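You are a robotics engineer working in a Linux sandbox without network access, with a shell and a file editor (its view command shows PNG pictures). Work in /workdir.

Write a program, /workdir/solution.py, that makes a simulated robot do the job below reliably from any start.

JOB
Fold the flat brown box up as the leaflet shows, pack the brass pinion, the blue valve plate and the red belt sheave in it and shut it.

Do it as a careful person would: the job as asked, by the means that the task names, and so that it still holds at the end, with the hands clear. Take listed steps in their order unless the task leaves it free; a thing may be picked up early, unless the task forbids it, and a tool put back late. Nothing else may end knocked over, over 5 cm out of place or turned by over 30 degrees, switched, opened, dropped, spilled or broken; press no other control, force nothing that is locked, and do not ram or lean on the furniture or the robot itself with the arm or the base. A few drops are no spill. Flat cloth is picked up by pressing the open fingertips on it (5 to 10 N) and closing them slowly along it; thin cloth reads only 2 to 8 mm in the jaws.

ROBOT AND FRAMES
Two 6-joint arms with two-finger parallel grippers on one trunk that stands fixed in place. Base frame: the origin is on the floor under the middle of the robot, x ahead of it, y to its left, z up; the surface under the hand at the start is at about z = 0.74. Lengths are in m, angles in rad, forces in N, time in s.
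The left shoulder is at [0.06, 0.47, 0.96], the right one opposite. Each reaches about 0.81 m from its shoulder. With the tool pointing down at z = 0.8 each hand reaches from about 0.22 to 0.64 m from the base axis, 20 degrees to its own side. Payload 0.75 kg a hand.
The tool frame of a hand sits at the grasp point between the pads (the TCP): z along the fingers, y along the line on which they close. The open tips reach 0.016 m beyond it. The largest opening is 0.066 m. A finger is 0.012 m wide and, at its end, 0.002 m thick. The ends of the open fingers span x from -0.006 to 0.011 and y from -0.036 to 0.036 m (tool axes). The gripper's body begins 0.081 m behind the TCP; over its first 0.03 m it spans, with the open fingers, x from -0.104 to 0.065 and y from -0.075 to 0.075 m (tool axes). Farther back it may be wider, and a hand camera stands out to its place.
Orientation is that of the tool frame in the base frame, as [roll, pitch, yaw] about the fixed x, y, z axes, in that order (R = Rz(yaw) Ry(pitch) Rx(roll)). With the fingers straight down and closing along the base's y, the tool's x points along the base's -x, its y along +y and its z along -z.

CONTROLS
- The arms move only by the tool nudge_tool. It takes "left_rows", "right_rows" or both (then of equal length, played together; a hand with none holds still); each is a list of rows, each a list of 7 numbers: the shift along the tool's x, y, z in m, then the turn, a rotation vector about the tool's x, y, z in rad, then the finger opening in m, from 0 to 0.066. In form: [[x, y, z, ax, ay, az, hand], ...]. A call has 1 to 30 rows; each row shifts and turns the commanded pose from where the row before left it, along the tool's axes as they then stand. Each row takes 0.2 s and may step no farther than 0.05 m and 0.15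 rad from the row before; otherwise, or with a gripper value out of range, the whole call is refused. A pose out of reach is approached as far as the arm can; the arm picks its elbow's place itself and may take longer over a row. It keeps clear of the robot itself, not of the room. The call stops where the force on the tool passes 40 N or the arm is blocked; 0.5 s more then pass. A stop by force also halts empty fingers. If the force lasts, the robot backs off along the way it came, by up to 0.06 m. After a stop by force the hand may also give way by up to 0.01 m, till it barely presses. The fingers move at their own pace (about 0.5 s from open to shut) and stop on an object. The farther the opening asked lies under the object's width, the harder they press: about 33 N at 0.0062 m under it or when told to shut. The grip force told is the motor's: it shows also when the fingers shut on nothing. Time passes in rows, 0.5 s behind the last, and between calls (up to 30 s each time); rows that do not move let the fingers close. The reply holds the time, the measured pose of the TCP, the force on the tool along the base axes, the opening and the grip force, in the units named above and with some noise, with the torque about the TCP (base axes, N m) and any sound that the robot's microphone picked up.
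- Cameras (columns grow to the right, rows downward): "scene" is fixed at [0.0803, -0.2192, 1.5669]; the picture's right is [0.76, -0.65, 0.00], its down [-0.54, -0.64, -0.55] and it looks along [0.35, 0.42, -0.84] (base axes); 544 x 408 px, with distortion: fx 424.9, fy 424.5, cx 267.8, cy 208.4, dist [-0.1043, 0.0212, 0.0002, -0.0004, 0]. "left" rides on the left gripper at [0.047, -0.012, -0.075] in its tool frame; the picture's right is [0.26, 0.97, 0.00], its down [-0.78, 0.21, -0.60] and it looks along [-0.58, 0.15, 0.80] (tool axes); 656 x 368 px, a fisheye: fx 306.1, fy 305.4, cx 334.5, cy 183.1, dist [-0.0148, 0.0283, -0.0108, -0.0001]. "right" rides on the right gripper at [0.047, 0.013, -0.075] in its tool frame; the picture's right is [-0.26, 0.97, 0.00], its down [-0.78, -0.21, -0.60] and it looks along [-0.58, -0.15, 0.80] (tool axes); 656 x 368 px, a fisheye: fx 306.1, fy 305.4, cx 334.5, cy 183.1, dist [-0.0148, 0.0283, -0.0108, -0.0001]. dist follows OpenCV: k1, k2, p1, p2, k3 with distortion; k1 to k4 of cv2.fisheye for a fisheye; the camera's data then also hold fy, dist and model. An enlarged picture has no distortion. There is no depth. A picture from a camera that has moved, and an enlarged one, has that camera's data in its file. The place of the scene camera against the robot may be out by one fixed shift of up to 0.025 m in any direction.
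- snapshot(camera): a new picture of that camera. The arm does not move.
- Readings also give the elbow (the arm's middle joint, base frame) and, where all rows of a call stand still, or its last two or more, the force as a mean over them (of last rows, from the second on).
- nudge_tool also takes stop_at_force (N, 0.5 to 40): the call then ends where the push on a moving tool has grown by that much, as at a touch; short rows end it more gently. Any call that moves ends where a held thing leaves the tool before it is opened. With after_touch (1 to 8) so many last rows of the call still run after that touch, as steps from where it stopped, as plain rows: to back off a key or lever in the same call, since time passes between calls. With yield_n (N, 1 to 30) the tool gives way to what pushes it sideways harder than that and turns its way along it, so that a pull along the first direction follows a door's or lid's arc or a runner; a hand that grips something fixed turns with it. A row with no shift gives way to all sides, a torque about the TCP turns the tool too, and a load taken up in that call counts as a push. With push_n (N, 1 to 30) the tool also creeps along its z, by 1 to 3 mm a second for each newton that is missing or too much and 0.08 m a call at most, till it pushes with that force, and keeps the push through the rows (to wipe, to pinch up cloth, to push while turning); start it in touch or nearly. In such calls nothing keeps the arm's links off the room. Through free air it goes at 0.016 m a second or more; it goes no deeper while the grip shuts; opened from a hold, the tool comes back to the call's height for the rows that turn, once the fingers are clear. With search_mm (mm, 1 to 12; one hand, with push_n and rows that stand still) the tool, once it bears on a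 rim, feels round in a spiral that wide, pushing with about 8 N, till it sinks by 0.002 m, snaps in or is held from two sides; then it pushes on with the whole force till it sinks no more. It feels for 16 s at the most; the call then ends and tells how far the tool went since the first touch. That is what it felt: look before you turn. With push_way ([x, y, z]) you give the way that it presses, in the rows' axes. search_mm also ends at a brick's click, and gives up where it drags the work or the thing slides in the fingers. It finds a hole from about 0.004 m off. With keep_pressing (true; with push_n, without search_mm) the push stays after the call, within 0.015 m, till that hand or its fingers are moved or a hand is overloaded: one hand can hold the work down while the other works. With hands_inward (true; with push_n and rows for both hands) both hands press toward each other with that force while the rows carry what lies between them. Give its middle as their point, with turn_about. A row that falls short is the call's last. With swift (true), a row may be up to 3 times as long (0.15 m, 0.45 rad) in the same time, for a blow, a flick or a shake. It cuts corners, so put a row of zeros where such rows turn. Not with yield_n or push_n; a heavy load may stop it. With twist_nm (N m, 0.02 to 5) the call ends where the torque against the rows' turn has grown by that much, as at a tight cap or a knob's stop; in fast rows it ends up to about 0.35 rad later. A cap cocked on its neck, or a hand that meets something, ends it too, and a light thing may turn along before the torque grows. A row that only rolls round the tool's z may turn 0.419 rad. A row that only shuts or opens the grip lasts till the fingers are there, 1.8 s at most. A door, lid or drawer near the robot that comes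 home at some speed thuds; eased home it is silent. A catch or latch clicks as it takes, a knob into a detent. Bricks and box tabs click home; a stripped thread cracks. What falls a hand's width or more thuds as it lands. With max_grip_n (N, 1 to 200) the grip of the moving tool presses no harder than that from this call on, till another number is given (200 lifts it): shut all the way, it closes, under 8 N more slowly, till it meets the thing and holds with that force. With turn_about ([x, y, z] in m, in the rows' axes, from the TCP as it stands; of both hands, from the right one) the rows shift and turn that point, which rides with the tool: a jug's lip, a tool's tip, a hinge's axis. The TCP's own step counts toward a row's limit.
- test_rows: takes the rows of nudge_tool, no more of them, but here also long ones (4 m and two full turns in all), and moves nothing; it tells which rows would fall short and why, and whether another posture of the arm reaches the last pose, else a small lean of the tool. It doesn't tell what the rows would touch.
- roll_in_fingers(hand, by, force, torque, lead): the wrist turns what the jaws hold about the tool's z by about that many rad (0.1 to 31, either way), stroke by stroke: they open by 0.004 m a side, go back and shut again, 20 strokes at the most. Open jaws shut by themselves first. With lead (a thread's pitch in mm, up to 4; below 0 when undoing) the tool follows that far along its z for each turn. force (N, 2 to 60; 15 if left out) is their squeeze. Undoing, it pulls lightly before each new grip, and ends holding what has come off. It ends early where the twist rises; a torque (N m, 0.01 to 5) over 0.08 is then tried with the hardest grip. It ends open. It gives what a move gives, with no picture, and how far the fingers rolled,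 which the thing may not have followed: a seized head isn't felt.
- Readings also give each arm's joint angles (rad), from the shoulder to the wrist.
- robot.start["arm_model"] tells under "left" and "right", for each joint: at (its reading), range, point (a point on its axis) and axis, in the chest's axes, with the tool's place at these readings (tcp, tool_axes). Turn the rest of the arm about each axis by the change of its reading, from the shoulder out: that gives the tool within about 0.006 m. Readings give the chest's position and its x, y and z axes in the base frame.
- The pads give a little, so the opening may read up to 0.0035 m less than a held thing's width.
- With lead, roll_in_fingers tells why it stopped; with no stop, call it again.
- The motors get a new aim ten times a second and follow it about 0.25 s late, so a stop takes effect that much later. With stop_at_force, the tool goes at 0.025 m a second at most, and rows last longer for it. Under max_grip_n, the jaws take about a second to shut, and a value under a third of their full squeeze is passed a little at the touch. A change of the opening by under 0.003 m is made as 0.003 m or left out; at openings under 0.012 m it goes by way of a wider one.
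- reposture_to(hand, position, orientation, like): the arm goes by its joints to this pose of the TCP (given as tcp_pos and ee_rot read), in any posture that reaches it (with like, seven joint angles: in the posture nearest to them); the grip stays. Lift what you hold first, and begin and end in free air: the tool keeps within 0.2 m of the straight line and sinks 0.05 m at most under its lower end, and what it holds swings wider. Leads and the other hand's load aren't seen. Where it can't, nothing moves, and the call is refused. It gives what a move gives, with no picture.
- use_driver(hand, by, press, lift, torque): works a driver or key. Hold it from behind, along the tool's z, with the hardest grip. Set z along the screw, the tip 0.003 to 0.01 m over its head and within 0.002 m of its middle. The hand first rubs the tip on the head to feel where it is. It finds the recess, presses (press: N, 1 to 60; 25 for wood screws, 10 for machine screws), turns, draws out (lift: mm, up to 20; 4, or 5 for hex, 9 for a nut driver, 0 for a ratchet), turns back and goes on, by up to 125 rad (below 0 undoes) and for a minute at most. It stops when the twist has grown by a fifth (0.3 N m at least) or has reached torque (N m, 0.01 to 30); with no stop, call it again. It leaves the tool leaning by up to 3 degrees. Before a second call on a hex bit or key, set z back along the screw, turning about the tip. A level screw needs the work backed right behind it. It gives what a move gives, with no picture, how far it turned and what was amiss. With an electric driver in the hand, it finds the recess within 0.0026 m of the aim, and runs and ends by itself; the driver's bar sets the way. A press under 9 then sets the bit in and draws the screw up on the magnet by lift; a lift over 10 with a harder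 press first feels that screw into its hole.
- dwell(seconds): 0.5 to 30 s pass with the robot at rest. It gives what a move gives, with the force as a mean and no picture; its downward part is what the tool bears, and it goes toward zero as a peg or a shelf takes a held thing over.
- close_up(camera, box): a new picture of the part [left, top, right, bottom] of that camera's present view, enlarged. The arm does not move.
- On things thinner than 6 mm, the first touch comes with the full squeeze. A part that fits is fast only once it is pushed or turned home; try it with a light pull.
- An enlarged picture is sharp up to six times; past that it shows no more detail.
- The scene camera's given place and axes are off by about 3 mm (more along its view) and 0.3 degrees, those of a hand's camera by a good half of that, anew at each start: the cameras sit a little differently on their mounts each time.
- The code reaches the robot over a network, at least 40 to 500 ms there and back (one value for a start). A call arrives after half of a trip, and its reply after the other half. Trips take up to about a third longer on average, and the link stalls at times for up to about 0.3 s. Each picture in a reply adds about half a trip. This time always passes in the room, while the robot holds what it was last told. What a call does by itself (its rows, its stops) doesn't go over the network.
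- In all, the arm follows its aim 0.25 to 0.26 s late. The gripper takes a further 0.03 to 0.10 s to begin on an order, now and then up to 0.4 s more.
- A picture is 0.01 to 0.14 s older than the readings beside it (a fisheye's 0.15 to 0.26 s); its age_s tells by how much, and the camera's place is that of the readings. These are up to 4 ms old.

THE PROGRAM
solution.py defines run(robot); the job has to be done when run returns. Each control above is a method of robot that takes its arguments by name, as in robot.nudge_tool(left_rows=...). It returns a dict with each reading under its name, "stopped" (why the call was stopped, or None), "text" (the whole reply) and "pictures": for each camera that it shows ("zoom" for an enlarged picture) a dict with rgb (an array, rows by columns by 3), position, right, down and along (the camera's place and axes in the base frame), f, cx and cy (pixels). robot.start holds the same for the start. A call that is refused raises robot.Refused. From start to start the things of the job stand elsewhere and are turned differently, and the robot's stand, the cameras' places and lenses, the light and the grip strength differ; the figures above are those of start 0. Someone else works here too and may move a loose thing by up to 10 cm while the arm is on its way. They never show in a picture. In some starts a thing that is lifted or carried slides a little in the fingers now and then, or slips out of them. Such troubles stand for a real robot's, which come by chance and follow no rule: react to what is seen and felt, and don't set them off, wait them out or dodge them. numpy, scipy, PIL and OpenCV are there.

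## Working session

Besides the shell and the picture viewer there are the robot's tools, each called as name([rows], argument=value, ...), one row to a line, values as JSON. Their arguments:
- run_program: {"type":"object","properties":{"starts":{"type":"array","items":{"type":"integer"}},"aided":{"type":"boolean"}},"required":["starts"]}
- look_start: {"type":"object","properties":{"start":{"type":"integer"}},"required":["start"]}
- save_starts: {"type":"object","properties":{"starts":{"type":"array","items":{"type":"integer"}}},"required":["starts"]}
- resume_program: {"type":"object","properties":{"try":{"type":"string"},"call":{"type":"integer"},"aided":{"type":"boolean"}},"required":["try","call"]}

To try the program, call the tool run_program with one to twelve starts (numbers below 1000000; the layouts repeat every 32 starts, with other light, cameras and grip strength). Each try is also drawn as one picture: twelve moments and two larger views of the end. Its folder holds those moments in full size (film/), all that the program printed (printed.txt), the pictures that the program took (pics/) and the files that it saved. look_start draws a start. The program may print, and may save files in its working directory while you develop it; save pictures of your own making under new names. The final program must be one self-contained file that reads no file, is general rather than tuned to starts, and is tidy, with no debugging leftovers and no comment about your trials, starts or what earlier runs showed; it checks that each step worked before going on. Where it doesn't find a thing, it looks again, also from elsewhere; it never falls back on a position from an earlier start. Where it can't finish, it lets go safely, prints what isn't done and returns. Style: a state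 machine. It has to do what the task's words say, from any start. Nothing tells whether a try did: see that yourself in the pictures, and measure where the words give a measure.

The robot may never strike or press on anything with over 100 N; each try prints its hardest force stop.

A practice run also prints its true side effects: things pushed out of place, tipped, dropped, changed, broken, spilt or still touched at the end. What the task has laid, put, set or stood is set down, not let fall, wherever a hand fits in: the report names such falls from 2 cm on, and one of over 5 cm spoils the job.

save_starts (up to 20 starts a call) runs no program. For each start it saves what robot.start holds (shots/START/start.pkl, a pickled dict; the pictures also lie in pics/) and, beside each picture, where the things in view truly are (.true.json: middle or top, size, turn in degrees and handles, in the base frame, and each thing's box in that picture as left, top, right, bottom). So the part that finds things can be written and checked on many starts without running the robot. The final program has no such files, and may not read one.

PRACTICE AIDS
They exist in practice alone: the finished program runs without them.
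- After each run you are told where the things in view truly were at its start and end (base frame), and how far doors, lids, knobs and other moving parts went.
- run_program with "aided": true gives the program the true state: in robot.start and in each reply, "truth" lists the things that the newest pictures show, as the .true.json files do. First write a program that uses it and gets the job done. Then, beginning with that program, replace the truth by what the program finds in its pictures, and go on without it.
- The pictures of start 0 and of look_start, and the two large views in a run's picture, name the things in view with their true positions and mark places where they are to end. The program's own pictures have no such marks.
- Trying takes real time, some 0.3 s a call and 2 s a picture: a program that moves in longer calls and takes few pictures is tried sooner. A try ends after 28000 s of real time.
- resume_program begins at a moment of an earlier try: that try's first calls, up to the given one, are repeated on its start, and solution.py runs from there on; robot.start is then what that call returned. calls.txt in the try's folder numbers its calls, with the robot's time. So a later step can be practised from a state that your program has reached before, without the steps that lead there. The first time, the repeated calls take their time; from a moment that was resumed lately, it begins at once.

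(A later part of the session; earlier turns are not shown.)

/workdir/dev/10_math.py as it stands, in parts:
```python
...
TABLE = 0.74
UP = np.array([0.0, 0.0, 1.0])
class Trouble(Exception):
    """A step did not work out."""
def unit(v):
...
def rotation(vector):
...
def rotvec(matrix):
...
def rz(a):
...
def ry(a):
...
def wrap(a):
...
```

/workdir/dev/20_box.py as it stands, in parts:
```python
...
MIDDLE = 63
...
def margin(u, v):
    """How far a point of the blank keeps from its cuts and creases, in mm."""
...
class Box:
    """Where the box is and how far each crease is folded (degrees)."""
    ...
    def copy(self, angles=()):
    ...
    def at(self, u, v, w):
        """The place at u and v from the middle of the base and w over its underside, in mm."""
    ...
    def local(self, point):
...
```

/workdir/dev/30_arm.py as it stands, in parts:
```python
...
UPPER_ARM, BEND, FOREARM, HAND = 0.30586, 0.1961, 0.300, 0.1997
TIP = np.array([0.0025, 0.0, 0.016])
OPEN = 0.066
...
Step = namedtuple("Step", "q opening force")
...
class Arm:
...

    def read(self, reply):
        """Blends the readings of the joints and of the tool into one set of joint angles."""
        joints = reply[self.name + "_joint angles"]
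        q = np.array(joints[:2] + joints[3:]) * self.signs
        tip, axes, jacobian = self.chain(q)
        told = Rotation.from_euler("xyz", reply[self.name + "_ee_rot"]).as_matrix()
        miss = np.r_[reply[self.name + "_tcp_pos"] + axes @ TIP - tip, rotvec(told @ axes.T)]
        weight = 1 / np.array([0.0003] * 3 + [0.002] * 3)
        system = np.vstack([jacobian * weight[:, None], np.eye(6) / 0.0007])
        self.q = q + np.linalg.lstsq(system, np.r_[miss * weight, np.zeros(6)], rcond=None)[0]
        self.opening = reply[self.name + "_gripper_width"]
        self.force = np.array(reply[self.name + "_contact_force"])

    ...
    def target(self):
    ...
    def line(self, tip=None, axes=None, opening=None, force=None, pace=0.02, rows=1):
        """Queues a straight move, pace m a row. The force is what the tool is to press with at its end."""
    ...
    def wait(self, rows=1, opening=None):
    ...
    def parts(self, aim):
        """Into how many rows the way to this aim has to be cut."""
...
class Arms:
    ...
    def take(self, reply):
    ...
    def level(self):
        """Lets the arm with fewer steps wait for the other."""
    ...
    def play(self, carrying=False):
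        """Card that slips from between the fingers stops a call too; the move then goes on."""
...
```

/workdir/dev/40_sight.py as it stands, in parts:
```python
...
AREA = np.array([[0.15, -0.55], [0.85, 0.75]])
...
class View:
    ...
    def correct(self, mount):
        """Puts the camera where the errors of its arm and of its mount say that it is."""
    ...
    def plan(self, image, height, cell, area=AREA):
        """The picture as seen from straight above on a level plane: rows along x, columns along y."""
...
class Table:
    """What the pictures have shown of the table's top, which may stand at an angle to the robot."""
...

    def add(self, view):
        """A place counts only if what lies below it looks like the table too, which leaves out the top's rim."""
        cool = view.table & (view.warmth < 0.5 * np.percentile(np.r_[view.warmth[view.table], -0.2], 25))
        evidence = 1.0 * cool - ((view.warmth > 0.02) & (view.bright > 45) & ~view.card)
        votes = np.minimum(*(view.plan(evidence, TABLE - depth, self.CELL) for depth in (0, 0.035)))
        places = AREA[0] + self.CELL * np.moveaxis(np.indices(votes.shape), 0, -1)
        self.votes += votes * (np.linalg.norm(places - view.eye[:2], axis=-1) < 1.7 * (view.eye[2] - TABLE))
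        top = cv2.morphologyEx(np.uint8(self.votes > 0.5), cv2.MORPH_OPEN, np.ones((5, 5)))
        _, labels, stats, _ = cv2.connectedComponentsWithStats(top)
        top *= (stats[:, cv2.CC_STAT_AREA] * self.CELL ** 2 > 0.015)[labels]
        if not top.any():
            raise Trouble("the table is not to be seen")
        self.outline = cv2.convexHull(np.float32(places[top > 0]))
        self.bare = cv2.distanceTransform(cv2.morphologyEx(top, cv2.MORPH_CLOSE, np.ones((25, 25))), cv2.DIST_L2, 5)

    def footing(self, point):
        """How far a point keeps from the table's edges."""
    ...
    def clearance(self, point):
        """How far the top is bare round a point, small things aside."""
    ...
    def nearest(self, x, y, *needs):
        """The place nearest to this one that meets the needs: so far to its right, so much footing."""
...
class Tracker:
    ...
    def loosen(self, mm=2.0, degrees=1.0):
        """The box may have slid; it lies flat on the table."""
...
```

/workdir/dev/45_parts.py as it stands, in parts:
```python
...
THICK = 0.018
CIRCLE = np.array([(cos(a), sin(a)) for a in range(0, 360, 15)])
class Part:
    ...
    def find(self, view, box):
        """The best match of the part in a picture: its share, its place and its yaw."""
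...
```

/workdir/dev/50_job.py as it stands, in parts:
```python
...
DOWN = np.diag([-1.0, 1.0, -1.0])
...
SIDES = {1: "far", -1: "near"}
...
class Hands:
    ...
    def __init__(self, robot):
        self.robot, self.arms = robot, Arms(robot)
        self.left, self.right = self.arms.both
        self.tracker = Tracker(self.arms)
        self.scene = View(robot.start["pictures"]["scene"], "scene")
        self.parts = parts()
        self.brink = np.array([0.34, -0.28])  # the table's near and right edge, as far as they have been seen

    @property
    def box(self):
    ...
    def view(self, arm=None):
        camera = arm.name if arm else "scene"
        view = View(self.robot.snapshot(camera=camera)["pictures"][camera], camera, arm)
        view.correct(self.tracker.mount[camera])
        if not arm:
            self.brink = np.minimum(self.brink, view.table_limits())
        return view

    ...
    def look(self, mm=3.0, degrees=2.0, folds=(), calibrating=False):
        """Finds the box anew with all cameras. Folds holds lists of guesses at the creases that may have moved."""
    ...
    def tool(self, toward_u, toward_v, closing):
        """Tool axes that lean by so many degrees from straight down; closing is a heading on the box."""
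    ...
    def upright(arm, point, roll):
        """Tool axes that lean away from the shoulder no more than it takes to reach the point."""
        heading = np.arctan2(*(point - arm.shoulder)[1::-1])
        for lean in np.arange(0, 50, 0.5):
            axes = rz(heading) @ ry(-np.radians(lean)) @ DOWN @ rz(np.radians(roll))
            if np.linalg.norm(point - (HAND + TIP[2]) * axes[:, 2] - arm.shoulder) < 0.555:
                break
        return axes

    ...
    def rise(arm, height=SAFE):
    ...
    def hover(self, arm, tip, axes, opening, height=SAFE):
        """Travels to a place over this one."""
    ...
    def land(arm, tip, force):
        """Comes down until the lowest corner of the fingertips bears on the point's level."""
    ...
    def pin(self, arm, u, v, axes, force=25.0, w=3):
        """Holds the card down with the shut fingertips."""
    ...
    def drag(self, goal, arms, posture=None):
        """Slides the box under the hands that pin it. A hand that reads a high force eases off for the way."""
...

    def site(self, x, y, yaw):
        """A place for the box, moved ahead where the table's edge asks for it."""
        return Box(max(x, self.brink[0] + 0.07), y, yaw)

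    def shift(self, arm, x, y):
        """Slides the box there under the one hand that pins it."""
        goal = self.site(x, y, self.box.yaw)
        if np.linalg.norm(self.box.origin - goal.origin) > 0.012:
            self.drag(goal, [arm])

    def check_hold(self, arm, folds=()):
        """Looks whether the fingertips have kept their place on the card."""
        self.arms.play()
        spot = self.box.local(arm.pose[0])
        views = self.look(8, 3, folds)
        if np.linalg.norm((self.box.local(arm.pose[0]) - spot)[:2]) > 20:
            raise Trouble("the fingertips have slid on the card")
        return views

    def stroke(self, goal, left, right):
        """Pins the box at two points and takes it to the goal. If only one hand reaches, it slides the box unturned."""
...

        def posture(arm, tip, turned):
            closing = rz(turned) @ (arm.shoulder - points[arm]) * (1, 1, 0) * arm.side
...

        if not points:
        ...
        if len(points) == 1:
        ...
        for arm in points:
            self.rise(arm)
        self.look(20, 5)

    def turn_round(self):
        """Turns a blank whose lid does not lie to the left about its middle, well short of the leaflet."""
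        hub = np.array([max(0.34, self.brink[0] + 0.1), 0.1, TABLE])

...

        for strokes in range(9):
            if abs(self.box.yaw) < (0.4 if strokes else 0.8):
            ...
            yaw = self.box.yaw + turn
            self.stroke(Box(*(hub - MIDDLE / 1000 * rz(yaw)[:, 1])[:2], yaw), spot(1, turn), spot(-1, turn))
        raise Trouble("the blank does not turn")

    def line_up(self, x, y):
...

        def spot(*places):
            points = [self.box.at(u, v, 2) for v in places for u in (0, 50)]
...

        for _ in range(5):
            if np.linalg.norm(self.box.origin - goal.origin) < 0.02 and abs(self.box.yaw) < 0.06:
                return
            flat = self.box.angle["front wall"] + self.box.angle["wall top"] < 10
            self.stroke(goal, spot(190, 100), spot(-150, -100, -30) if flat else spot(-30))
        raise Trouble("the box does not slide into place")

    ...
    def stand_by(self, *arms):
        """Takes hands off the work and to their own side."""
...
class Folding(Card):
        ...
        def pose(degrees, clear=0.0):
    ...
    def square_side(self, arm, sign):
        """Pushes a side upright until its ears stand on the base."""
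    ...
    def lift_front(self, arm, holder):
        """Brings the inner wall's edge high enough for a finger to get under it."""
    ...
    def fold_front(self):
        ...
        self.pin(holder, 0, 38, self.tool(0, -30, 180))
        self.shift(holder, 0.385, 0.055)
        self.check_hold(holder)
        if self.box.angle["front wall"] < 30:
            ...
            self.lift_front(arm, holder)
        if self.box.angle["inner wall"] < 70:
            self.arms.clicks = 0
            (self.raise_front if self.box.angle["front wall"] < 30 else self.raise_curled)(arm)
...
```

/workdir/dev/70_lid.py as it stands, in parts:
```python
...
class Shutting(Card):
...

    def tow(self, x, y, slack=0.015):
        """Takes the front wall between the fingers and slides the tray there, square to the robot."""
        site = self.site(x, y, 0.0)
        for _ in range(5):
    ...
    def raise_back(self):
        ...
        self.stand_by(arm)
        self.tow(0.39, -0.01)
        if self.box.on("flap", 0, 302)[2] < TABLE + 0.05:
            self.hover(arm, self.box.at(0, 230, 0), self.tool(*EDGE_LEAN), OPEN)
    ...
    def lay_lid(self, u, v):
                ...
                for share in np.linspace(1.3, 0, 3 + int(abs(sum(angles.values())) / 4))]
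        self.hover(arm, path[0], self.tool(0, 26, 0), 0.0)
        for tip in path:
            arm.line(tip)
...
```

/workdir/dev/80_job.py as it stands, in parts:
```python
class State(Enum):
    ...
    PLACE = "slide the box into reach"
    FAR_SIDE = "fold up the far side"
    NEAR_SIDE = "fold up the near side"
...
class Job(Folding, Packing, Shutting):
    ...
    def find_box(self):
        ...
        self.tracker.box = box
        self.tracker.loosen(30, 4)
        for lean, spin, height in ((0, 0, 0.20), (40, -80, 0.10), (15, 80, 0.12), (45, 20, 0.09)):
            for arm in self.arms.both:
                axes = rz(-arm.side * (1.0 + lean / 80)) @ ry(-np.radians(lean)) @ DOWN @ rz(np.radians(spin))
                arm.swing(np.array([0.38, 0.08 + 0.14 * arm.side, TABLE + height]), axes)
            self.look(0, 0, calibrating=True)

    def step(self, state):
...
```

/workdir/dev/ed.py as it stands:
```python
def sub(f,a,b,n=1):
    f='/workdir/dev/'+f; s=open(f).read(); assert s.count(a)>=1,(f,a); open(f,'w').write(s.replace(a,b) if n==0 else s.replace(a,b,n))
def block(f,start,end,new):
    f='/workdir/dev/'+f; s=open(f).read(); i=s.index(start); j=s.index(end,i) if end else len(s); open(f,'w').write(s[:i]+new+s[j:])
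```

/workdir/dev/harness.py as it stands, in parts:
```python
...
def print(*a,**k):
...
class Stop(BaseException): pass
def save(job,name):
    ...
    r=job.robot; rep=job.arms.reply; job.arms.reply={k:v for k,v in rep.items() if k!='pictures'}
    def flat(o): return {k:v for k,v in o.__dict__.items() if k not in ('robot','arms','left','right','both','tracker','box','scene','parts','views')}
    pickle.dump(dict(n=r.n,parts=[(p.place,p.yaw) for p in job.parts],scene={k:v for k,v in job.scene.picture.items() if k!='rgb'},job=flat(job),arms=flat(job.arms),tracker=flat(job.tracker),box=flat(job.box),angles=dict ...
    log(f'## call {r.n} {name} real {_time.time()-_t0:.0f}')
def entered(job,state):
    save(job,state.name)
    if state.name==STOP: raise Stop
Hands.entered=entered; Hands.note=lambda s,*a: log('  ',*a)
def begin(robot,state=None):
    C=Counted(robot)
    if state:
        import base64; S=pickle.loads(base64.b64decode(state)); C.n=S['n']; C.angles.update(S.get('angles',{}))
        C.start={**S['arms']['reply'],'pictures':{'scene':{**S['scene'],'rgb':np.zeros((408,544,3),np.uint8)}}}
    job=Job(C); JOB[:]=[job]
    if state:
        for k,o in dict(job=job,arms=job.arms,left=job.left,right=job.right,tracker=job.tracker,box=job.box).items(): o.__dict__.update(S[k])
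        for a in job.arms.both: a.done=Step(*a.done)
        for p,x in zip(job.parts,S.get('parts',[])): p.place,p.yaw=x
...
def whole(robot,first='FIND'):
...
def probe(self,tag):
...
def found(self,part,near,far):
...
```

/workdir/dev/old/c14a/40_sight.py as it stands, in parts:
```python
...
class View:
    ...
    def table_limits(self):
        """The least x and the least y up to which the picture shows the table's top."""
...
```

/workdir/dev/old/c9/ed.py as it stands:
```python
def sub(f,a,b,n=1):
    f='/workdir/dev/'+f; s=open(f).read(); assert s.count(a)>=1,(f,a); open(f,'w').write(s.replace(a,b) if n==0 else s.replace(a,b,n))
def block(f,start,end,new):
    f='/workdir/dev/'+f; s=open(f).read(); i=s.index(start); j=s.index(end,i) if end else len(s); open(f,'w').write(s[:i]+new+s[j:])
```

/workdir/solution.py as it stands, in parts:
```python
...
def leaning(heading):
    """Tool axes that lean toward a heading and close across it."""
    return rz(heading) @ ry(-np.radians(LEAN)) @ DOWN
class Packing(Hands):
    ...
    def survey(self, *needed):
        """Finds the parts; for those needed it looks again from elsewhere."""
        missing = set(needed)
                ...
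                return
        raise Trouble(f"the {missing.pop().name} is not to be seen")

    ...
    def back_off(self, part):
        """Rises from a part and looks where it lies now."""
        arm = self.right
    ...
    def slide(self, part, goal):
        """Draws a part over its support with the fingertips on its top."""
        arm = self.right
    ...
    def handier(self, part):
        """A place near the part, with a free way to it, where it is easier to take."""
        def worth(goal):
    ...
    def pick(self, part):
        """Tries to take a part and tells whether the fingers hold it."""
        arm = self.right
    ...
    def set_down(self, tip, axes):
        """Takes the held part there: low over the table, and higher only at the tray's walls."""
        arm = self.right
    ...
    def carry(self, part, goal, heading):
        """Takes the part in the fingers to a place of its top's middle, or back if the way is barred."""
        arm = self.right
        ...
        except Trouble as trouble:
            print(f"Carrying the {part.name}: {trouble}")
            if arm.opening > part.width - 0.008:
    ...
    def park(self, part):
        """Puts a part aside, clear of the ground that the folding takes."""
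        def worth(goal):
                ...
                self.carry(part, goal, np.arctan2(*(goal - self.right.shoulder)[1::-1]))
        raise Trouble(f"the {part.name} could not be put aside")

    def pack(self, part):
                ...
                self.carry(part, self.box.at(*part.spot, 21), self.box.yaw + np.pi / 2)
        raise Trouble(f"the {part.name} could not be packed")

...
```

View /tmp/m.png

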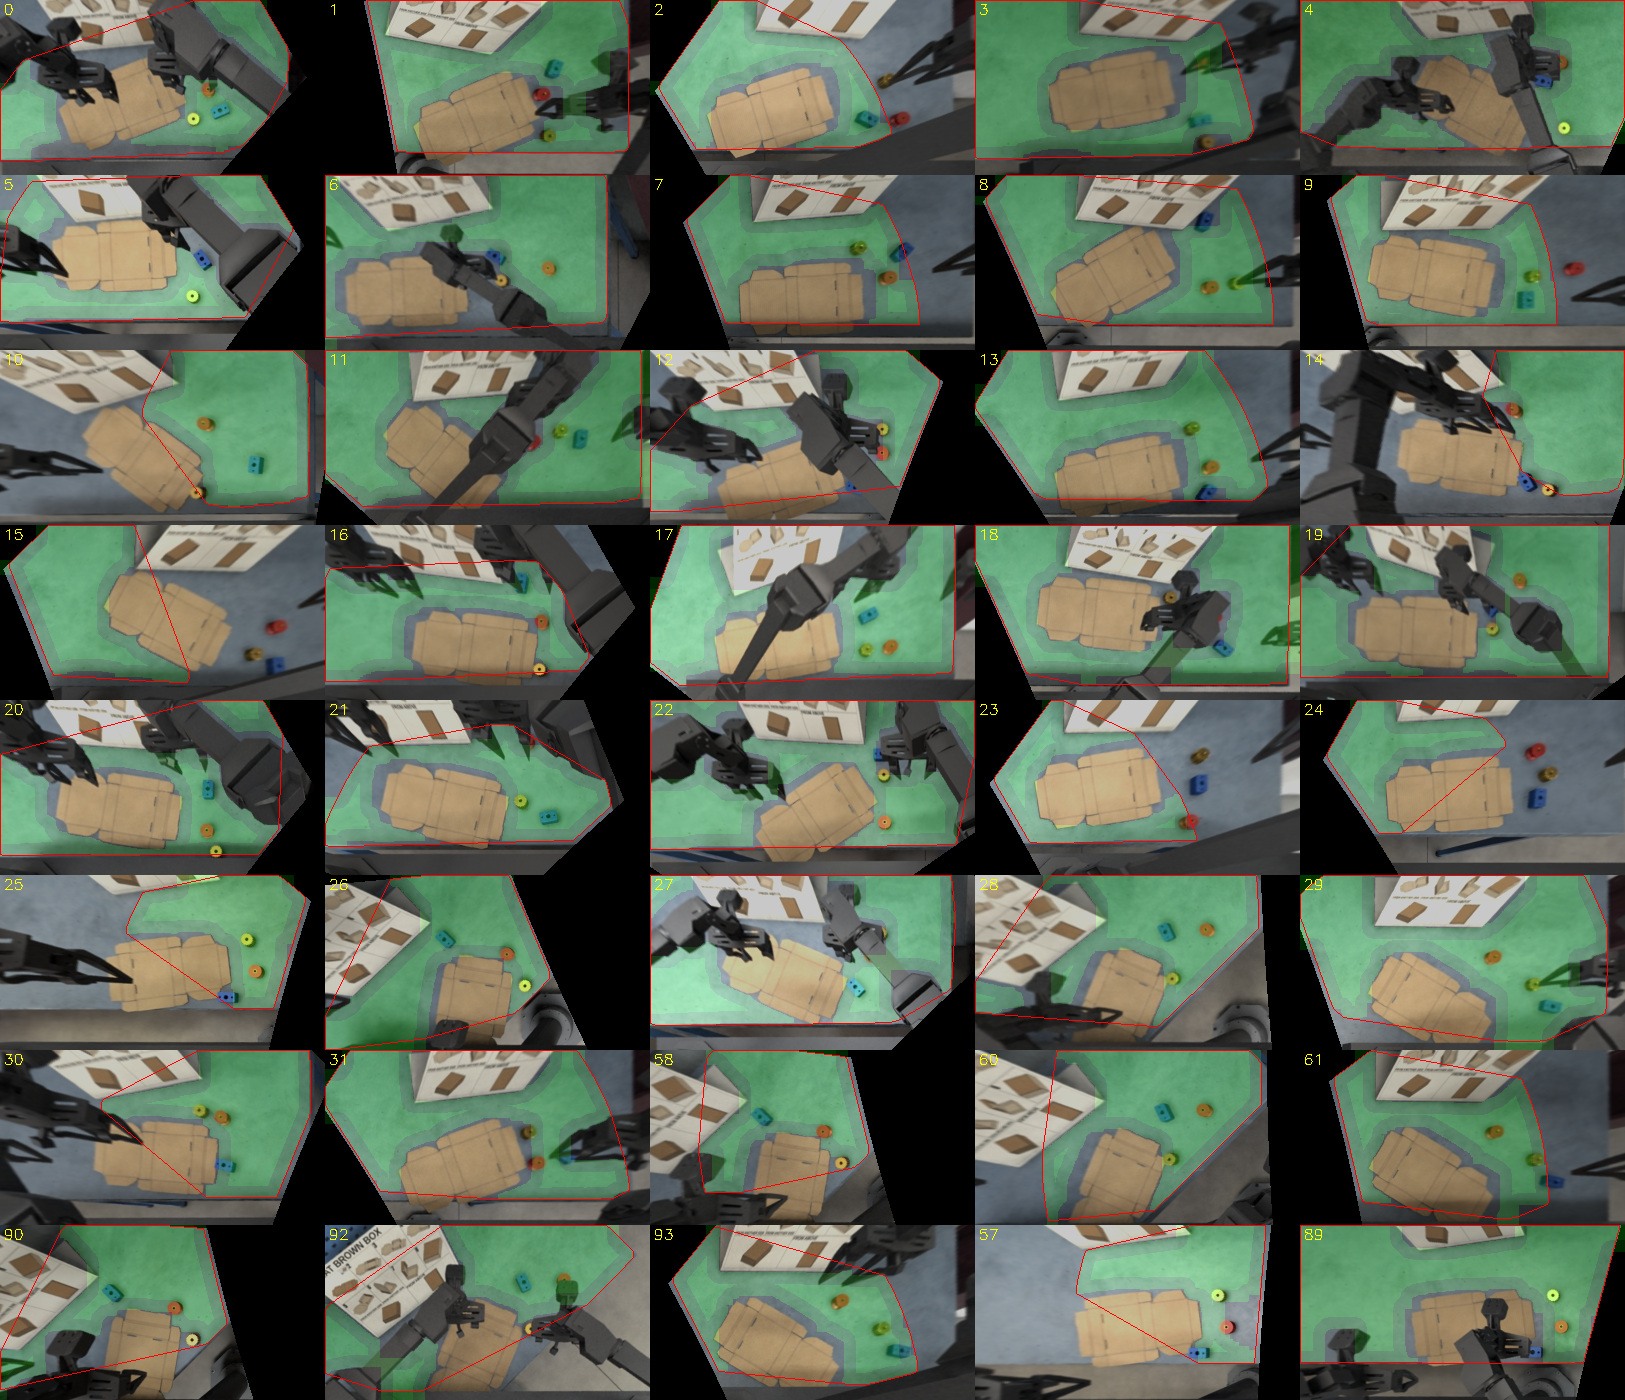

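```bash
cd /workdir; python3 - <<'E'
exec(open('dev/ed.py').read())
block('40_sight.py','    def add(self, view):','        top = cv2.morphologyEx(np.uint8(self.votes','''    def add(self, views):
        """A place counts only if what lies below it looks like the table too, which leaves out the top's rim."""
        for view in views:
            cool = view.table & (view.warmth < 0.5 * np.percentile(np.r_[view.warmth[view.table], -0.2], 25))
            evidence = 1.0 * cool - ((view.warmth > 0.02) & (view.bright > 45) & ~view.card)
            votes = np.minimum(*(view.plan(evidence, TABLE - depth, self.CELL) for depth in (0, 0.035)))
            places = AREA[0] + self.CELL * np.moveaxis(np.indices(votes.shape), 0, -1)
            steep = np.linalg.norm(places - view.eye[:2], axis=-1) < 1.7 * (view.eye[2] - TABLE)
            self.votes += votes * (steep if view.arm else 1)
''')
F='50_job.py'
sub(F,'''        self.parts = parts()
        self.brink = np.array([0.34, -0.28])  # the table's near and right edge, as far as they have been seen
''','''        self.table, self.parts, self.picker = Table(), parts(), self.right
''')
sub(F,'''        if not arm:
            self.brink = np.minimum(self.brink, view.table_limits())
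''','')
block(F,'    def site(self, x, y, yaw):','    def check_hold','''    def site(self, x, y, yaw, front=0.0):
        """A place for the box, moved as far as it takes for the table to bear its base and that much before it."""
        return Box(*self.table.nearest(x, y, (0, 0.065), (front, 0.015)), yaw)

    def shift(self, arm, x, y, front=0.0):
        """Slides the box there under the one hand that pins it, and tells whether that was needed."""
        goal = self.site(x, y, self.box.yaw, front)
        needed = np.linalg.norm(self.box.origin - goal.origin) > 0.012
        if needed:
            self.drag(goal, [arm])
        return needed

''')
block(F,'    def stroke(self, goal, left, right):','        def posture(','''    def foothold(self, goal, points):
        """The first of these points of the card that is fit to be pressed on, here and at the goal, or else the best."""
        def worth(point):
            spot = self.box.local(point)
            ends = [min(end[0] - 0.295, self.table.footing(end) - 0.02) for end in (point, goal.at(*spot))]
            return min(0, *ends, (margin(*spot[:2]) - 8) / 200)

        return max(points, key=worth)

    def stroke(self, goal, lefts, rights):
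        """Pins the box at two points and takes it to the goal. If only one hand reaches, it slides the box unturned."""
        points = {arm: self.foothold(goal, choice) for arm, choice in zip(self.arms.both, (lefts, rights))}
        points = {arm: point for arm, point in points.items() if np.linalg.norm(point - arm.shoulder) < 0.72}

''')
sub(F,'''            self.rise(arm)
        self.look(20, 5)
''','''            self.rise(arm)
        self.table.add(self.look(20, 5))
''')
block(F,'        hub = np.array([max(0.34','        for strokes in range(9):','''        hub = np.r_[self.table.nearest(0.34, 0.1, (0, 0.09)), TABLE]

        def spots(side, turn):
            ways = [side * rz(-turn / 2 - ahead * side)[:, 1] for ahead in (0.2, 0.6)]
            return [self.box.at(0, MIDDLE, 2) + radius * way for way in ways for radius in np.arange(0.17, 0.085, -0.005)]

''')
sub(F,'spot(1, turn), spot(-1, turn))','spots(1, turn), spots(-1, turn))')
block(F,'        def spot(*places):','        for _ in range(5):\n            if np.linalg.norm(self.box.origin - goal.origin) < 0.02','''        def spots(*places):
            return [self.box.at(u, v, 2) for v in places for u in (0, 50)]

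''')
sub(F,'self.stroke(goal, spot(190, 100), spot(-150, -100, -30) if flat else spot(-30))','self.stroke(goal, spots(190, 100), spots(-150, -100, -30) if flat else spots(-30))')
block(F,'        self.shift(holder, 0.385, 0.055)\n','        if self.box.angle["inner wall"] < 70:\n            self.arms.clicks','''        flat = self.box.angle["front wall"] < 30
        self.shift(holder, 0.385, 0.055, 0.185 * flat)
        self.check_hold(holder)
        if flat:
            for sign in SIDES:
                self.square_side(arm, sign)
            self.lift_front(arm, holder)
            if np.linalg.norm(self.box.origin - self.site(0.385, 0.055, 0).origin) > 0.02:
                self.rise(arm)
                self.shift(holder, 0.385, 0.055)
                self.check_hold(holder)
''')
sub(F,'''        """Slides the box there under the one hand that pins it, and tells whether that was needed."""
        goal = self.site(x, y, self.box.yaw, front)
        needed = np.linalg.norm(self.box.origin - goal.origin) > 0.012
        if needed:
            self.drag(goal, [arm])
        return needed
''','''        """Slides the box there under the one hand that pins it."""
        goal = self.site(x, y, self.box.yaw, front)
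        if np.linalg.norm(self.box.origin - goal.origin) > 0.012:
            self.drag(goal, [arm])
''')
F='70_lid.py'
sub(F,'def tow(self, x, y, slack=0.015):','def tow(self, x, y, slack=0.015, front=0.0):')
sub(F,'site = self.site(x, y, 0.0)','site = self.site(x, y, 0.0, front)')
sub(F,'''            self.tow(0.39, -0.01)
            self.pin(self.right, 0, -63''','''            self.tow(0.39, -0.01, front=0.1)
            self.pin(self.right, 0, -63''')
sub(F,'''        self.hover(arm, path[0], self.tool(0, 26, 0), 0.0)
''','''        lean = next((lean for lean in range(26, 46, 2) if arm.stretch(path[-1], self.tool(0, lean, 0)) < 0.57), 46)
        self.hover(arm, path[0], self.tool(0, lean, 0), 0.0)
''')
sub('30_arm.py','''    def read(self, reply):''','''    def stretch(self, tip, axes):
        """How far the wrist is from the shoulder at this pose."""
        return np.linalg.norm(tip - (HAND + TIP[2]) * axes[:, 2] - self.shoulder)

    def read(self, reply):''')
sub('50_job.py','if np.linalg.norm(point - (HAND + TIP[2]) * axes[:, 2] - arm.shoulder) < 0.555:','if arm.stretch(point, axes) < 0.555:')
F='80_job.py'
sub(F,'''        self.tracker.loosen(30, 4)
''','''        self.tracker.loosen(30, 4)
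        views = [self.scene]
''')
sub(F,'''            self.look(0, 0, calibrating=True)
''','''            views += self.look(0, 0, calibrating=True)
        for view in views:
            view.correct(self.tracker.mount[view.camera])
        self.table.add(views)
''')
E
cat > dev/60_pack.py <<'E'


LEANS = (15, 28)
BODY = np.array([(x, y, -0.094) for x in (-0.034, 0.03) for y in (-0.075, 0.075)]
                + [(0.064, y, -0.084) for y in (-0.028, 0.028)] + [(-0.118, y, -0.096) for y in (-0.022, 0.022)])
LOOKOUTS = [(0.36, -0.3), (0.28, -0.12), (0.27, -0.32), (0.36, 0.24), (0.42, -0.34), (0.36, -0.01),
            (0.3, 0.36), (0.44, -0.16), (0.32, -0.4), (0.25, -0.22)]
GROUND = np.float32([(0, -0.185), (0.55, -0.185), (0.55, -0.06), (0.62, 0.04), (0.62, 0.8), (0, 0.8)])
PARKING = [np.array([x, y, TABLE + THICK]) for x in np.arange(0.32, 0.71, 0.02) for y in np.arange(-0.31, -0.08, 0.02)
           if cv2.pointPolygonTest(GROUND, (x, y), True) < -0.044]
HANDOVER = [np.array([x, y, TABLE + THICK]) for x in np.arange(0.34, 0.47, 0.03) for y in (-0.03, 0, 0.03)]


def leaning(heading, lean):
    """Tool axes that lean toward a heading and close across it."""
    return rz(heading) @ ry(-np.radians(lean)) @ DOWN


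def outward(arm, place):
    return np.arctan2(*(place - arm.shoulder)[1::-1])


def gap(outlines, points):
    """How far the points keep from the outlines."""
    return min(-cv2.pointPolygonTest(np.float32(outline), (point[0], point[1]), True)
               for outline in outlines for point in points)


class Packing(Hands):
    """Finding, taking and placing the parts. The left hand only fetches what the right one does not reach."""

    def employ(self, arm):
        if arm is not self.picker:
            self.stand_by(self.picker)
            self.arms.level()
            self.picker = arm

    def look_out(self, x, y):
        arm, other = (self.left, self.right) if y > 0 else (self.right, self.left)
        point = np.array([x, y, TABLE + 0.2])
        self.stand_by(other)
        self.hover(arm, point, self.upright(arm, point, 0), OPEN, point[2])
        return arm

    def survey(self, *needed):
        """Finds the parts; for those needed it looks again from elsewhere."""
        missing = set(needed)
        for lookout in [None] + LOOKOUTS:
            arm = self.look_out(*lookout) if lookout else self.picker
            self.arms.play()
            views = self.view(arm), self.view()
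            self.table.add(views)
            for part in self.parts:
                near, far = (part.find(view, self.box) for view in views)
                share, place, yaw = near if near[0] > min(0.7, far[0]) else far
                self.found(part, near, far)  #dev
                if share > 0.55:
                    part.place, part.yaw = place, yaw
                    missing.discard(part)
            if arm is not self.picker:
                self.stand_by(arm)
            if not missing:
                return not lookout
        raise Trouble(f"the {missing.pop().name} is not to be seen")

    def obstacles(self, part, box=True):
        return [other.footprint for other in self.parts if other is not part] + [self.box.footprint] * box

    def grip(self, part, place, leans, obstacles):
        """The room that the handiest grip on the part would have there, and its heading and lean."""
        arm, tip, grips = self.picker, place - 0.013 * UP, []
        straight = outward(arm, place)
        for turn in np.radians(np.arange(-90, 91, 15)) if part.round else [wrap(2 * (part.yaw - straight)) / 2]:
            for lean in leans:
                axes = leaning(straight + turn, lean)
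                fingers = [tip + side * 0.036 * axes[:, 1] for side in (-1, 1)]
                room = min(0.572 - arm.stretch(tip, axes), (tip + BODY @ axes.T)[:, 0].min() - 0.19,
                           gap(obstacles, fingers) - 0.012, 0.02 if lean == leans[0] else 0.005)
                grips.append((room - 0.002 * abs(turn), straight + turn, lean))
        return max(grips)

    def approach(self, part, axes, opening):
        """Goes over a part and tells whether it is still seen there."""
        expected = part.place
        self.hover(self.picker, expected - 0.075 * axes[:, 2] + 0.012 * axes[:, 0], axes, opening)
        return self.survey(part) and np.linalg.norm(part.place - expected) < 0.015

    def back_off(self, part):
        """Rises from a part and looks where it lies now."""
        arm = self.picker
        self.rise(arm)
        tip, axes = arm.target
        arm.line(tip + 0.04 * axes[:, 0] + 0.02 * UP, opening=OPEN)
        self.survey(part)

    def slide(self, part, goal):
        """Draws a part over its support with the fingertips on its top."""
        arm = self.picker
        first, last = (self.upright(arm, place, 0) if part.place[0] > 0.3 else ry(0.35) @ DOWN
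                       for place in (part.place, goal))
        if self.approach(part, first, 0.022):
            arm.line(part.place + 0.025 * UP)
            self.land(arm, part.place - 0.001 * UP, 8)
            self.probe('on')  #dev
            way = (goal - part.place) * (1, 1, 0)
            arm.line(force=arm.last.force + 3 * unit(way))
            arm.line(arm.target[0] + way, last, pace=0.012)
            arm.wait(1)
            self.probe('slid')  #dev
            self.back_off(part)

    def handier(self, part, grip):
        """A place near the part, with a free way to it, where it is easier to take."""
        obstacles = self.obstacles(part)

        def worth(goal):
            clear = min(gap(obstacles, np.linspace(part.place, goal, 5)[1:]), self.table.footing(goal)) - part.radius
            return min(grip(goal)[0], 0.01) + min(clear, 0.005) - 0.05 * np.linalg.norm(goal - part.place)

        return max((part.place + far * np.array([*way, 0]) for far in (0.03, 0.06, 0.09) for way in CIRCLE), key=worth)

    def pick(self, part, leans):
        """Tries to take a part and tells whether the fingers hold it."""
        arm = self.picker
        grip = partial(self.grip, part, leans=leans, obstacles=self.obstacles(part, self.walled))
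        room, heading, lean = grip(part.place)
        if room < 0:
            self.slide(part, self.handier(part, grip))
            return False
        if not self.approach(part, leaning(heading, lean), OPEN):
            return False
        axes = leaning(heading + wrap(2 * (part.yaw - heading)) / 2 * (not part.round), lean)
        tip = part.place - 0.012 * UP + 0.002 * np.cross(axes[:, 1], UP)
        arm.line(tip + 0.025 * UP, axes, pace=0.02)
        arm.line(tip, pace=0.008)
        arm.wait(1)
        self.probe('down')  #dev
        arm.wait(5, 0.0)
        self.arms.play()
        self.probe('shut')  #dev
        if abs(arm.opening - part.width) < 0.006:
            return True
        arm.wait(3, OPEN)
        self.back_off(part)
        return False

    @property
    def walled(self):
        return bool(self.box.angle["far side"] > 45)

    def set_down(self, tip, axes):
        """Takes the held part there: low over the table, and higher only at the tray's walls."""
        arm = self.picker
        start, was = arm.target
        for share in np.linspace(0, 1, 2 + int(np.linalg.norm(tip - start) / 0.028)):
            point = start + share * (tip - start)
            apart = max(np.abs(self.box.local(point)[:2]) - (92, 77))
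            point[2] = TABLE + np.interp(apart, (65, 95), (0.07 if self.walled else 0.04, 0.04))
            arm.line(point, was @ rotation(share * rotvec(was.T @ axes)), pace=0.03)
        arm.line(tip + 0.015 * UP, pace=0.015)
        arm.line(tip, pace=0.005)
        arm.line(force=-3 * UP, rows=2)
        self.arms.play(carrying=True)
        self.probe('set')  #dev

    def carry(self, part, goal, heading):
        """Takes the part in the fingers to a place of its top's middle, or back if the way is barred."""
        arm = self.picker
        tip, axes = arm.target
        try:
            self.set_down(goal + (tip[2] - part.place[2]) * UP, rz(heading - np.arctan2(axes[1, 2], axes[0, 2])) @ axes)
        except Trouble as trouble:
            print(f"Carrying the {part.name}: {trouble}")
            if arm.opening > part.width - 0.008:
                self.set_down(tip, axes)
        arm.line(opening=part.width + 0.012, force=np.zeros(3), rows=4)
        self.back_off(part)

    def berth(self, part):
        """The best free place that the hand can take a part to, and the leans with which it gets there."""
        arm, aside = self.picker, self.picker is self.right
        obstacles = self.obstacles(part, aside)

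        def leans(goal):
            return [lean for lean in LEANS if arm.stretch(goal, leaning(outward(arm, goal), lean)) < 0.56]

        def worth(goal):
            rim = min(self.table.footing(goal), self.table.clearance(goal) if aside else np.inf) - part.radius
            room = min(gap(obstacles, [goal]), 3 * rim, 0.07)
            return room - 0.03 * np.linalg.norm(goal - part.place) - 0.06 * max(0, goal[0] - 0.5)

        goal = max(filter(leans, PARKING if aside else HANDOVER), key=worth)
        if worth(goal) < 0.01:
            raise Trouble(f"there is no room for the {part.name}")
        return goal, leans(goal)

    def park(self, part):
        """Puts a part aside, clear of the ground that the folding takes."""
        for _ in range(10):
            beyond = part.place[1] > 0 and np.linalg.norm(part.place - self.right.shoulder) > 0.71
            self.employ(self.left if beyond else self.right)
            handy = not beyond and self.grip(part, part.place, LEANS, self.obstacles(part, False))[0] > 0
            if handy and gap([GROUND], part.footprint) > 0:
                return
            goal, leans = self.berth(part)
            self.note('berth', np.round(goal[:2], 2), leans, round(self.table.footing(goal), 3))  #dev
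            if self.pick(part, leans):
                self.carry(part, goal, outward(self.picker, goal))
        raise Trouble(f"the {part.name} could not be put aside")

    def pack(self, part):
        for _ in range(8):
            u, v, _ = self.box.local(part.place)
            if np.hypot(u - part.spot[0], v - part.spot[1]) < 12:
                return
            if abs(u) < 88 and abs(v) < 72:
                self.slide(part, self.box.at(*part.spot, 21))
            elif self.pick(part, LEANS[:1]):
                self.carry(part, self.box.at(*part.spot, 21), self.box.yaw + np.pi / 2)
        raise Trouble(f"the {part.name} could not be packed")

    def clear_ground(self):
        self.picker = self.look_out(*LOOKOUTS[0])
        self.survey(*self.parts)
        for part in sorted(self.parts, key=lambda part: part.place[1]) + self.parts:
            self.park(part)

    def pack_all(self):
        self.stand_by(self.right)
        self.look()
        self.survey(*self.parts)
        for part in self.parts * 2:
            self.pack(part)
E
```

```text
(no output)
```

```bash
cd /workdir; python3 - <<'E'
exec(open('dev/ed.py').read())
F='60_pack.py'
sub(F,"                return not lookout\n","                return\n")
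block(F,'    def approach(self','    def back_off','''    def approach(self, part, axes, opening):
        """Goes over a part and tells whether it still lies there."""
        expected = part.place
        over = expected - 0.075 * axes[:, 2] + 0.012 * axes[:, 0]
        self.hover(self.picker, over, axes, opening)
        self.survey(part)
        self.hover(self.picker, over, axes, opening)
        return np.linalg.norm(part.place - expected) < 0.015

''')
sub(F,'(0.36, 0.24)','(0.36, 0.3)'); sub(F,'(0.3, 0.36)','(0.26, 0.3)')
F='harness.py'
sub(F,"'scene','parts','views')","'scene','parts','views','picker','table')")
sub(F,"job=flat(job),","job=flat(job),table={**flat(job.table),'votes':np.float16(job.table.votes)},")
sub(F,"dict(job=job,arms=job.arms,","dict(job=job,table=job.table,arms=job.arms,")
sub(F,"        for a in job.arms.both: a.done=Step(*a.done)","        job.table.votes=np.float32(job.table.votes)\n        for a in job.arms.both: a.done=Step(*a.done)")
sub(F,'''    save(job,state.name)
''','''    save(job,state.name)
    if state.name in ('CLEAR','TURN','FAR_SIDE') and job.scene.rgb.any():
        t=job.table; v=job.scene
        im=np.dstack([v.plan(v.rgb[...,c],TABLE,t.CELL) for c in (2,1,0)]).clip(0,200).astype(np.uint8).copy()
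        im[t.bare>0,1]+=30; im[t.votes>0.5,1]+=25; px=lambda p: np.int32((p-AREA[0])/t.CELL+0.5)[:,::-1]
        cv2.polylines(im,[px(t.outline[:,0])],True,(0,0,255),1)
        cv2.polylines(im,[px(p.footprint) for p in job.parts if p.place is not None]+[px(job.box.footprint)],True,(255,255,255),1)
        cv2.imwrite(f't_{state.name}.png',im[::-1,::-1])
''')
E
dev/mk <<'E'
PROBE=['in']
def run(robot): whole(robot)
E
```

```text
(no output)
```

run_program(starts=[26,28,29], aided=true)

```text
start 26: the program ran to its end; ended at 594 s after 285 calls; force stops 0; side effects: none; picture: runs/116_start26/film.png
truly, at the start (base frame, m): flat brown box middle [0.334, 0.156, 0.741], turned 81.0 degrees; brass pinion middle [0.397, -0.048, 0.749], turned 127.0 degrees; flat brown box inside top [0.332, 0.156, 0.743], turned 81.0 degrees; blue valve plate middle [0.575, 0.262, 0.749], turned -134.0 degrees; red belt sheave middle [0.518, 0.022, 0.749], turned -82.0 degrees; flat brown box right side middle [0.352, 0.269, 0.741], turned to 0.0 degrees (shut 90.0, open 0.0); flat brown box right front ear middle [0.453, 0.252, 0.741], turned to -0.0 degrees (shut 90.0, open 0.0); leaflet middle [0.568, 0.545, 0.873], turned -47.0 degrees; flat brown box right back ear middle [0.255, 0.285, 0.741], turned to 0.0 degrees (shut 90.0, open 0.0); flat brown box left side middle [0.315, 0.043, 0.741], turned to 0.0 degrees (shut 90.0, open 0.0); flat brown box left back ear middle [0.218, 0.06, 0.741], turned to 0.0 degrees (shut 90.0, open 0.0); flat brown box left front ear middle [0.416, 0.027, 0.741], turned to -0.0 degrees (shut 90.0, open 0.0); flat brown box front wall middle [0.432, 0.14, 0.741], turned to -0.0 degrees (shut 90.0, open 0.0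); flat brown box wall top middle [0.457, 0.136, 0.741], turned to -0.0 degrees (shut 90.0, open 0.0); flat brown box inner wall middle [0.482, 0.131, 0.741], turned to -0.0 degrees (shut 90.0, open 0.0); flat brown box back wall middle [0.236, 0.172, 0.741], turned to -0.0 degrees (shut 90.0, open 0.0)
truly, at the end (base frame, m): flat brown box middle [0.397, 0.06, 0.742], turned 5.0 degrees; brass pinion middle [0.602, -0.095, 0.749], turned 110.0 degrees; flat brown box inside top [0.397, 0.062, 0.743], turned 5.0 degrees; blue valve plate middle [0.637, -0.175, 0.749], turned 26.0 degrees; red belt sheave middle [0.578, -0.233, 0.749], turned -105.0 degrees; flat brown box lid flap middle [0.374, 0.342, 0.742], turned to 0.0 degrees (shut 90.0, open 0.0); flat brown box lid middle [0.381, 0.253, 0.742], turned to -0.1 degrees (shut 90.0, open 0.0); flat brown box right lid wing middle [0.485, 0.264, 0.742], turned to 0.0 degrees (shut 90.0, open 0.0); flat brown box wall top middle [0.405, -0.044, 0.781], turned to 33.9 degrees (shut 90.0, open 0.0); flat brown box left lid wing middle [0.277, 0.247, 0.742], turned to 0.1 degrees (shut 90.0, open 0.0); flat brown box inner wall middle [0.403, -0.024, 0.792], turned to 72.2 degrees (shut 90.0, open 0.0); flat brown box front wall middle [0.404, -0.03, 0.759], turned to 52.4 degrees (shut 90.0, open 0.0); flat brown box back wall middle [0.389, 0.159, 0.742], turned to 0.0 degrees (shut 90.0, open 0.0); flat brown box left front ear middle [0.34, -0.018, 0.764], turned to 89.0 degrees (shut 90.0, open 0.0); flat brown box right back ear middle [0.457, 0.136, 0.764], turned to 94.6 degrees (shut 90.0, open 0.0); flat brown box left back ear middle [0.325, 0.128, 0.764], turned to 90.1 degrees (shut 90.0, open 0.0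)
truly, parts that move: flat brown box right side turns from 90 (shut) to 0 (open) degrees: 0 at the start, 0 to 152.2 on the way, 90.9 at the end; flat brown box right front ear turns from 90 (shut) to 0 (open) degrees: -0 at the start, -47.5 to 133.1 on the way, 89.4 at the end; flat brown box right back ear turns from 90 (shut) to 0 (open) degrees: 0 at the start, -47.5 to 124.3 on the way, 94.6 at the end; flat brown box left side turns from 90 (shut) to 0 (open) degrees: 0 at the start, 0 to 150.1 on the way, 90.2 at the end; flat brown box left back ear turns from 90 (shut) to 0 (open) degrees: 0 at the start, -41.7 to 133.2 on the way, 90.1 at the end; flat brown box left front ear turns from 90 (shut) to 0 (open) degrees: -0 at the start, -41.8 to 135.4 on the way, 89 at the end; flat brown box front wall turns from 90 (shut) to 0 (open) degrees: -0 at the start, -0.2 to 90.7 on the way, 52.4 at the end; flat brown box wall top turns from 90 (shut) to 0 (open) degrees: -0 at the start, -0 to 60 on the way, 33.9 at the end
Trying to roll the front wall over the ears: the front wall has sprung back
Trying to roll the front wall over the ears: the front wall has sprung back
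Trying to roll the front wall over the ears: the front wall has sprung back
Trying to roll the front wall over the ears: the front wall has sprung back
Not done: roll the front wall over the ears, raise the back wall, pack the three parts, fold the lid's far wing, fold the lid's near wing, fold the lid's flap, shut the l
fS=91 nS=90 fFE=89 nFE=89 fBE=95 nBE=90 FW=52 WT=34 IW=72 BW=0 L=-0 fW=0 nW=0 FL=0 real 659

start 28: the program ran to its end; ended at 658 s after 325 calls; force stops 0; side effects: none; picture: runs/116_start28/film.png
truly, at the start (base frame, m): flat brown box middle [0.35, 0.123, 0.741], turned 67.0 degrees; brass pinion middle [0.417, -0.076, 0.749], turned 12.0 degrees; flat brown box inside top [0.348, 0.123, 0.743], turned 67.0 degrees; blue valve plate middle [0.598, -0.049, 0.749], turned -155.0 degrees; red belt sheave middle [0.607, -0.206, 0.749], turned 172.0 degrees; flat brown box left front ear middle [0.399, -0.022, 0.741], turned to -0.0 degrees (shut 90.0, open 0.0); flat brown box left side middle [0.305, 0.017, 0.741], turned to 0.0 degrees (shut 90.0, open 0.0); flat brown box back wall middle [0.258, 0.161, 0.741], turned to -0.0 degrees (shut 90.0, open 0.0); flat brown box right side middle [0.394, 0.228, 0.741], turned to 0.0 degrees (shut 90.0, open 0.0); flat brown box right back ear middle [0.303, 0.266, 0.741], turned to 0.0 degrees (shut 90.0, open 0.0); flat brown box front wall middle [0.441, 0.084, 0.741], turned to -0.0 degrees (shut 90.0, open 0.0); flat brown box left back ear middle [0.215, 0.056, 0.741], turned to 0.0 degrees (shut 90.0, open 0.0); flat brown box lid middle [0.171, 0.198, 0.741], turned to -0.0 degrees (shut 90.0, open 0.0); flat brown box wall top middle [0.465, 0.074, 0.741],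 turned to -0.0 degrees (shut 90.0, open 0.0); flat brown box right front ear middle [0.488, 0.188, 0.741], turned to -0.0 degrees (shut 90.0, open 0.0); flat brown box right lid wing middle [0.209, 0.295, 0.741], turned to 0.0 degrees (shut 90.0, open 0.0)
truly, at the end (base frame, m): flat brown box middle [0.397, -0.013, 0.741], turned -1.0 degrees; flat brown box wall top middle [0.396, -0.087, 0.787], turned to 86.5 degrees (shut 90.0, open 0.0); flat brown box front wall middle [0.395, -0.09, 0.764], turned to 89.4 degrees (shut 90.0, open 0.0); flat brown box inner wall middle [0.396, -0.083, 0.765], turned to 92.6 degrees (shut 90.0, open 0.0); flat brown box lid flap middle [0.396, -0.079, 0.768], turned to 86.5 degrees (shut 90.0, open 0.0); leaflet middle [0.592, 0.416, 0.873], turned -52.0 degrees; flat brown box lid middle [0.397, -0.006, 0.786], turned to 93.0 degrees (shut 90.0, open 0.0); flat brown box left side middle [0.305, -0.012, 0.764], turned to 90.3 degrees (shut 90.0, open 0.0); flat brown box right lid wing middle [0.482, -0.01, 0.769], turned to 95.5 degrees (shut 90.0, open 0.0); flat brown box right side middle [0.488, -0.015, 0.764], turned to 91.2 degrees (shut 90.0, open 0.0); flat brown box back wall middle [0.398, 0.064, 0.764], turned to 87.2 degrees (shut 90.0, open 0.0)
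truly, parts that move: flat brown box left front ear turns from 90 (shut) to 0 (open) degrees: -0 at the start, -35 to 140.3 on the way, 89.6 at the end; flat brown box left side turns from 90 (shut) to 0 (open) degrees: 0 at the start, -0.1 to 148.4 on the way, 90.3 at the end; flat brown box back wall turns from 90 (shut) to 0 (open) degrees: -0 at the start, -0.3 to 90.6 on the way, 87.2 at the end; flat brown box right side turns from 90 (shut) to 0 (open) degrees: 0 at the start, 0 to 149.4 on the way, 91.2 at the end; flat brown box right back ear turns from 90 (shut) to 0 (open) degrees: 0 at the start, -38.4 to 132.4 on the way, 89.4 at the end; flat brown box front wall turns from 90 (shut) to 0 (open) degrees: -0 at the start, -0 to 89.8 on the way, 89.4 at the end; flat brown box left back ear turns from 90 (shut) to 0 (open) degrees: 0 at the start, -35 to 130.8 on the way, 89.4 at the end; flat brown box lid turns from 90 (shut) to 0 (open) degrees: -0 at the start, -0.1 to 93 on the way, 93 at the end
The box is folded, packed and shut.
fS=91 nS=90 fFE=90 nFE=90 fBE=89 nBE=89 FW=89 WT=86 IW=93 BW=87 L=93 fW=96 nW=93 FL=86 real 782

start 29: the program ran to its end; ended at 852 s after 360 calls; force stops 0; side effects: none; picture: runs/116_start29/film.png
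truly, at the start (base frame, m): flat brown box middle [0.365, 0.299, 0.741], turned 149.0 degrees; brass pinion middle [0.412, -0.15, 0.749], turned -91.0 degrees; flat brown box inside top [0.364, 0.298, 0.743], turned 149.0 degrees; blue valve plate middle [0.326, -0.216, 0.749], turned -102.0 degrees; red belt sheave middle [0.518, 0.007, 0.749], turned 124.0 degrees; flat brown box back wall middle [0.314, 0.214, 0.741], turned to -0.0 degrees (shut 90.0, open 0.0); flat brown box lid middle [0.265, 0.134, 0.741], turned to 0.0 degrees (shut 90.0, open 0.0); flat brown box left back ear middle [0.412, 0.156, 0.741], turned to 0.0 degrees (shut 90.0, open 0.0); flat brown box left lid wing middle [0.353, 0.078, 0.741], turned to 0.0 degrees (shut 90.0, open 0.0); flat brown box right lid wing middle [0.174, 0.185, 0.741], turned to 0.0 degrees (shut 90.0, open 0.0); flat brown box right back ear middle [0.216, 0.274, 0.741], turned to 0.0 degrees (shut 90.0, open 0.0); flat brown box lid flap middle [0.219, 0.057, 0.741], turned to 0.0 degrees (shut 90.0, open 0.0); flat brown box left side middle [0.463, 0.24, 0.741], turned to 0.0 degrees (shut 90.0, open 0.0); flat brown box right side middle [0.267, 0.358, 0.741], turned to 0.0 degrees (shut 90.0, open 0.0); flat brown box front wall middle [0.416, 0.384, 0.741], turned to -0.0 degrees (shut 90.0, open 0.0); flat brown box left front ear middle [0.515, 0.328, 0.741], turned to -0.0 degrees (shut 90.0, open 0.0)
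truly, at the end (base frame, m): flat brown box wall top middle [0.391, -0.091, 0.787], turned to 89.0 degrees (shut 90.0, open 0.0); flat brown box front wall middle [0.39, -0.094, 0.764], turned to 89.3 degrees (shut 90.0, open 0.0); flat brown box lid flap middle [0.391, -0.082, 0.768], turned to 86.5 degrees (shut 90.0, open 0.0); flat brown box inner wall middle [0.391, -0.087, 0.765], turned to 90.1 degrees (shut 90.0, open 0.0); flat brown box lid middle [0.392, -0.01, 0.786], turned to 93.0 degrees (shut 90.0, open 0.0); flat brown box left lid wing middle [0.307, -0.011, 0.769], turned to 97.5 degrees (shut 90.0, open 0.0); flat brown box left side middle [0.301, -0.015, 0.764], turned to 90.1 degrees (shut 90.0, open 0.0); flat brown box right side middle [0.483, -0.019, 0.764], turned to 91.5 degrees (shut 90.0, open 0.0); flat brown box back wall middle [0.393, 0.061, 0.764], turned to 87.2 degrees (shut 90.0, open 0.0); leaflet middle [0.738, 0.253, 0.873], turned -91.0 degrees
truly, parts that move: flat brown box back wall turns from 90 (shut) to 0 (open) degrees: -0 at the start, -0.1 to 90.6 on the way, 87.2 at the end; flat brown box lid turns from 90 (shut) to 0 (open) degrees: 0 at the start, -0.1 to 93 on the way, 93 at the end; flat brown box left back ear turns from 90 (shut) to 0 (open) degrees: 0 at the start, -41 to 140.3 on the way, 89.4 at the end; flat brown box left lid wing turns from 90 (shut) to 0 (open) degrees: 0 at the start, -0.1 to 169.7 on the way, 97.5 at the end; flat brown box right lid wing turns from 90 (shut) to 0 (open) degrees: 0 at the start, 0 to 172 on the way, 98.4 at the end; flat brown box right back ear turns from 90 (shut) to 0 (open) degrees: 0 at the start, -66.1 to 124.2 on the way, 95.3 at the end; flat brown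 box lid flap turns from 90 (shut) to 0 (open) degrees: 0 at the start, 0 to 109.2 on the way, 86.5 at the end; flat brown box left side turns from 90 (shut) to 0 (open) degrees: 0 at the start, -0.1 to 149.8 on the way, 90.1 at the end
The box is folded, packed and shut.
fS=92 nS=90 fFE=90 nFE=90 fBE=95 nBE=89 FW=89 WT=89 IW=90 BW=87 L=93 fW=98 nW=98 FL=86 real 969
```

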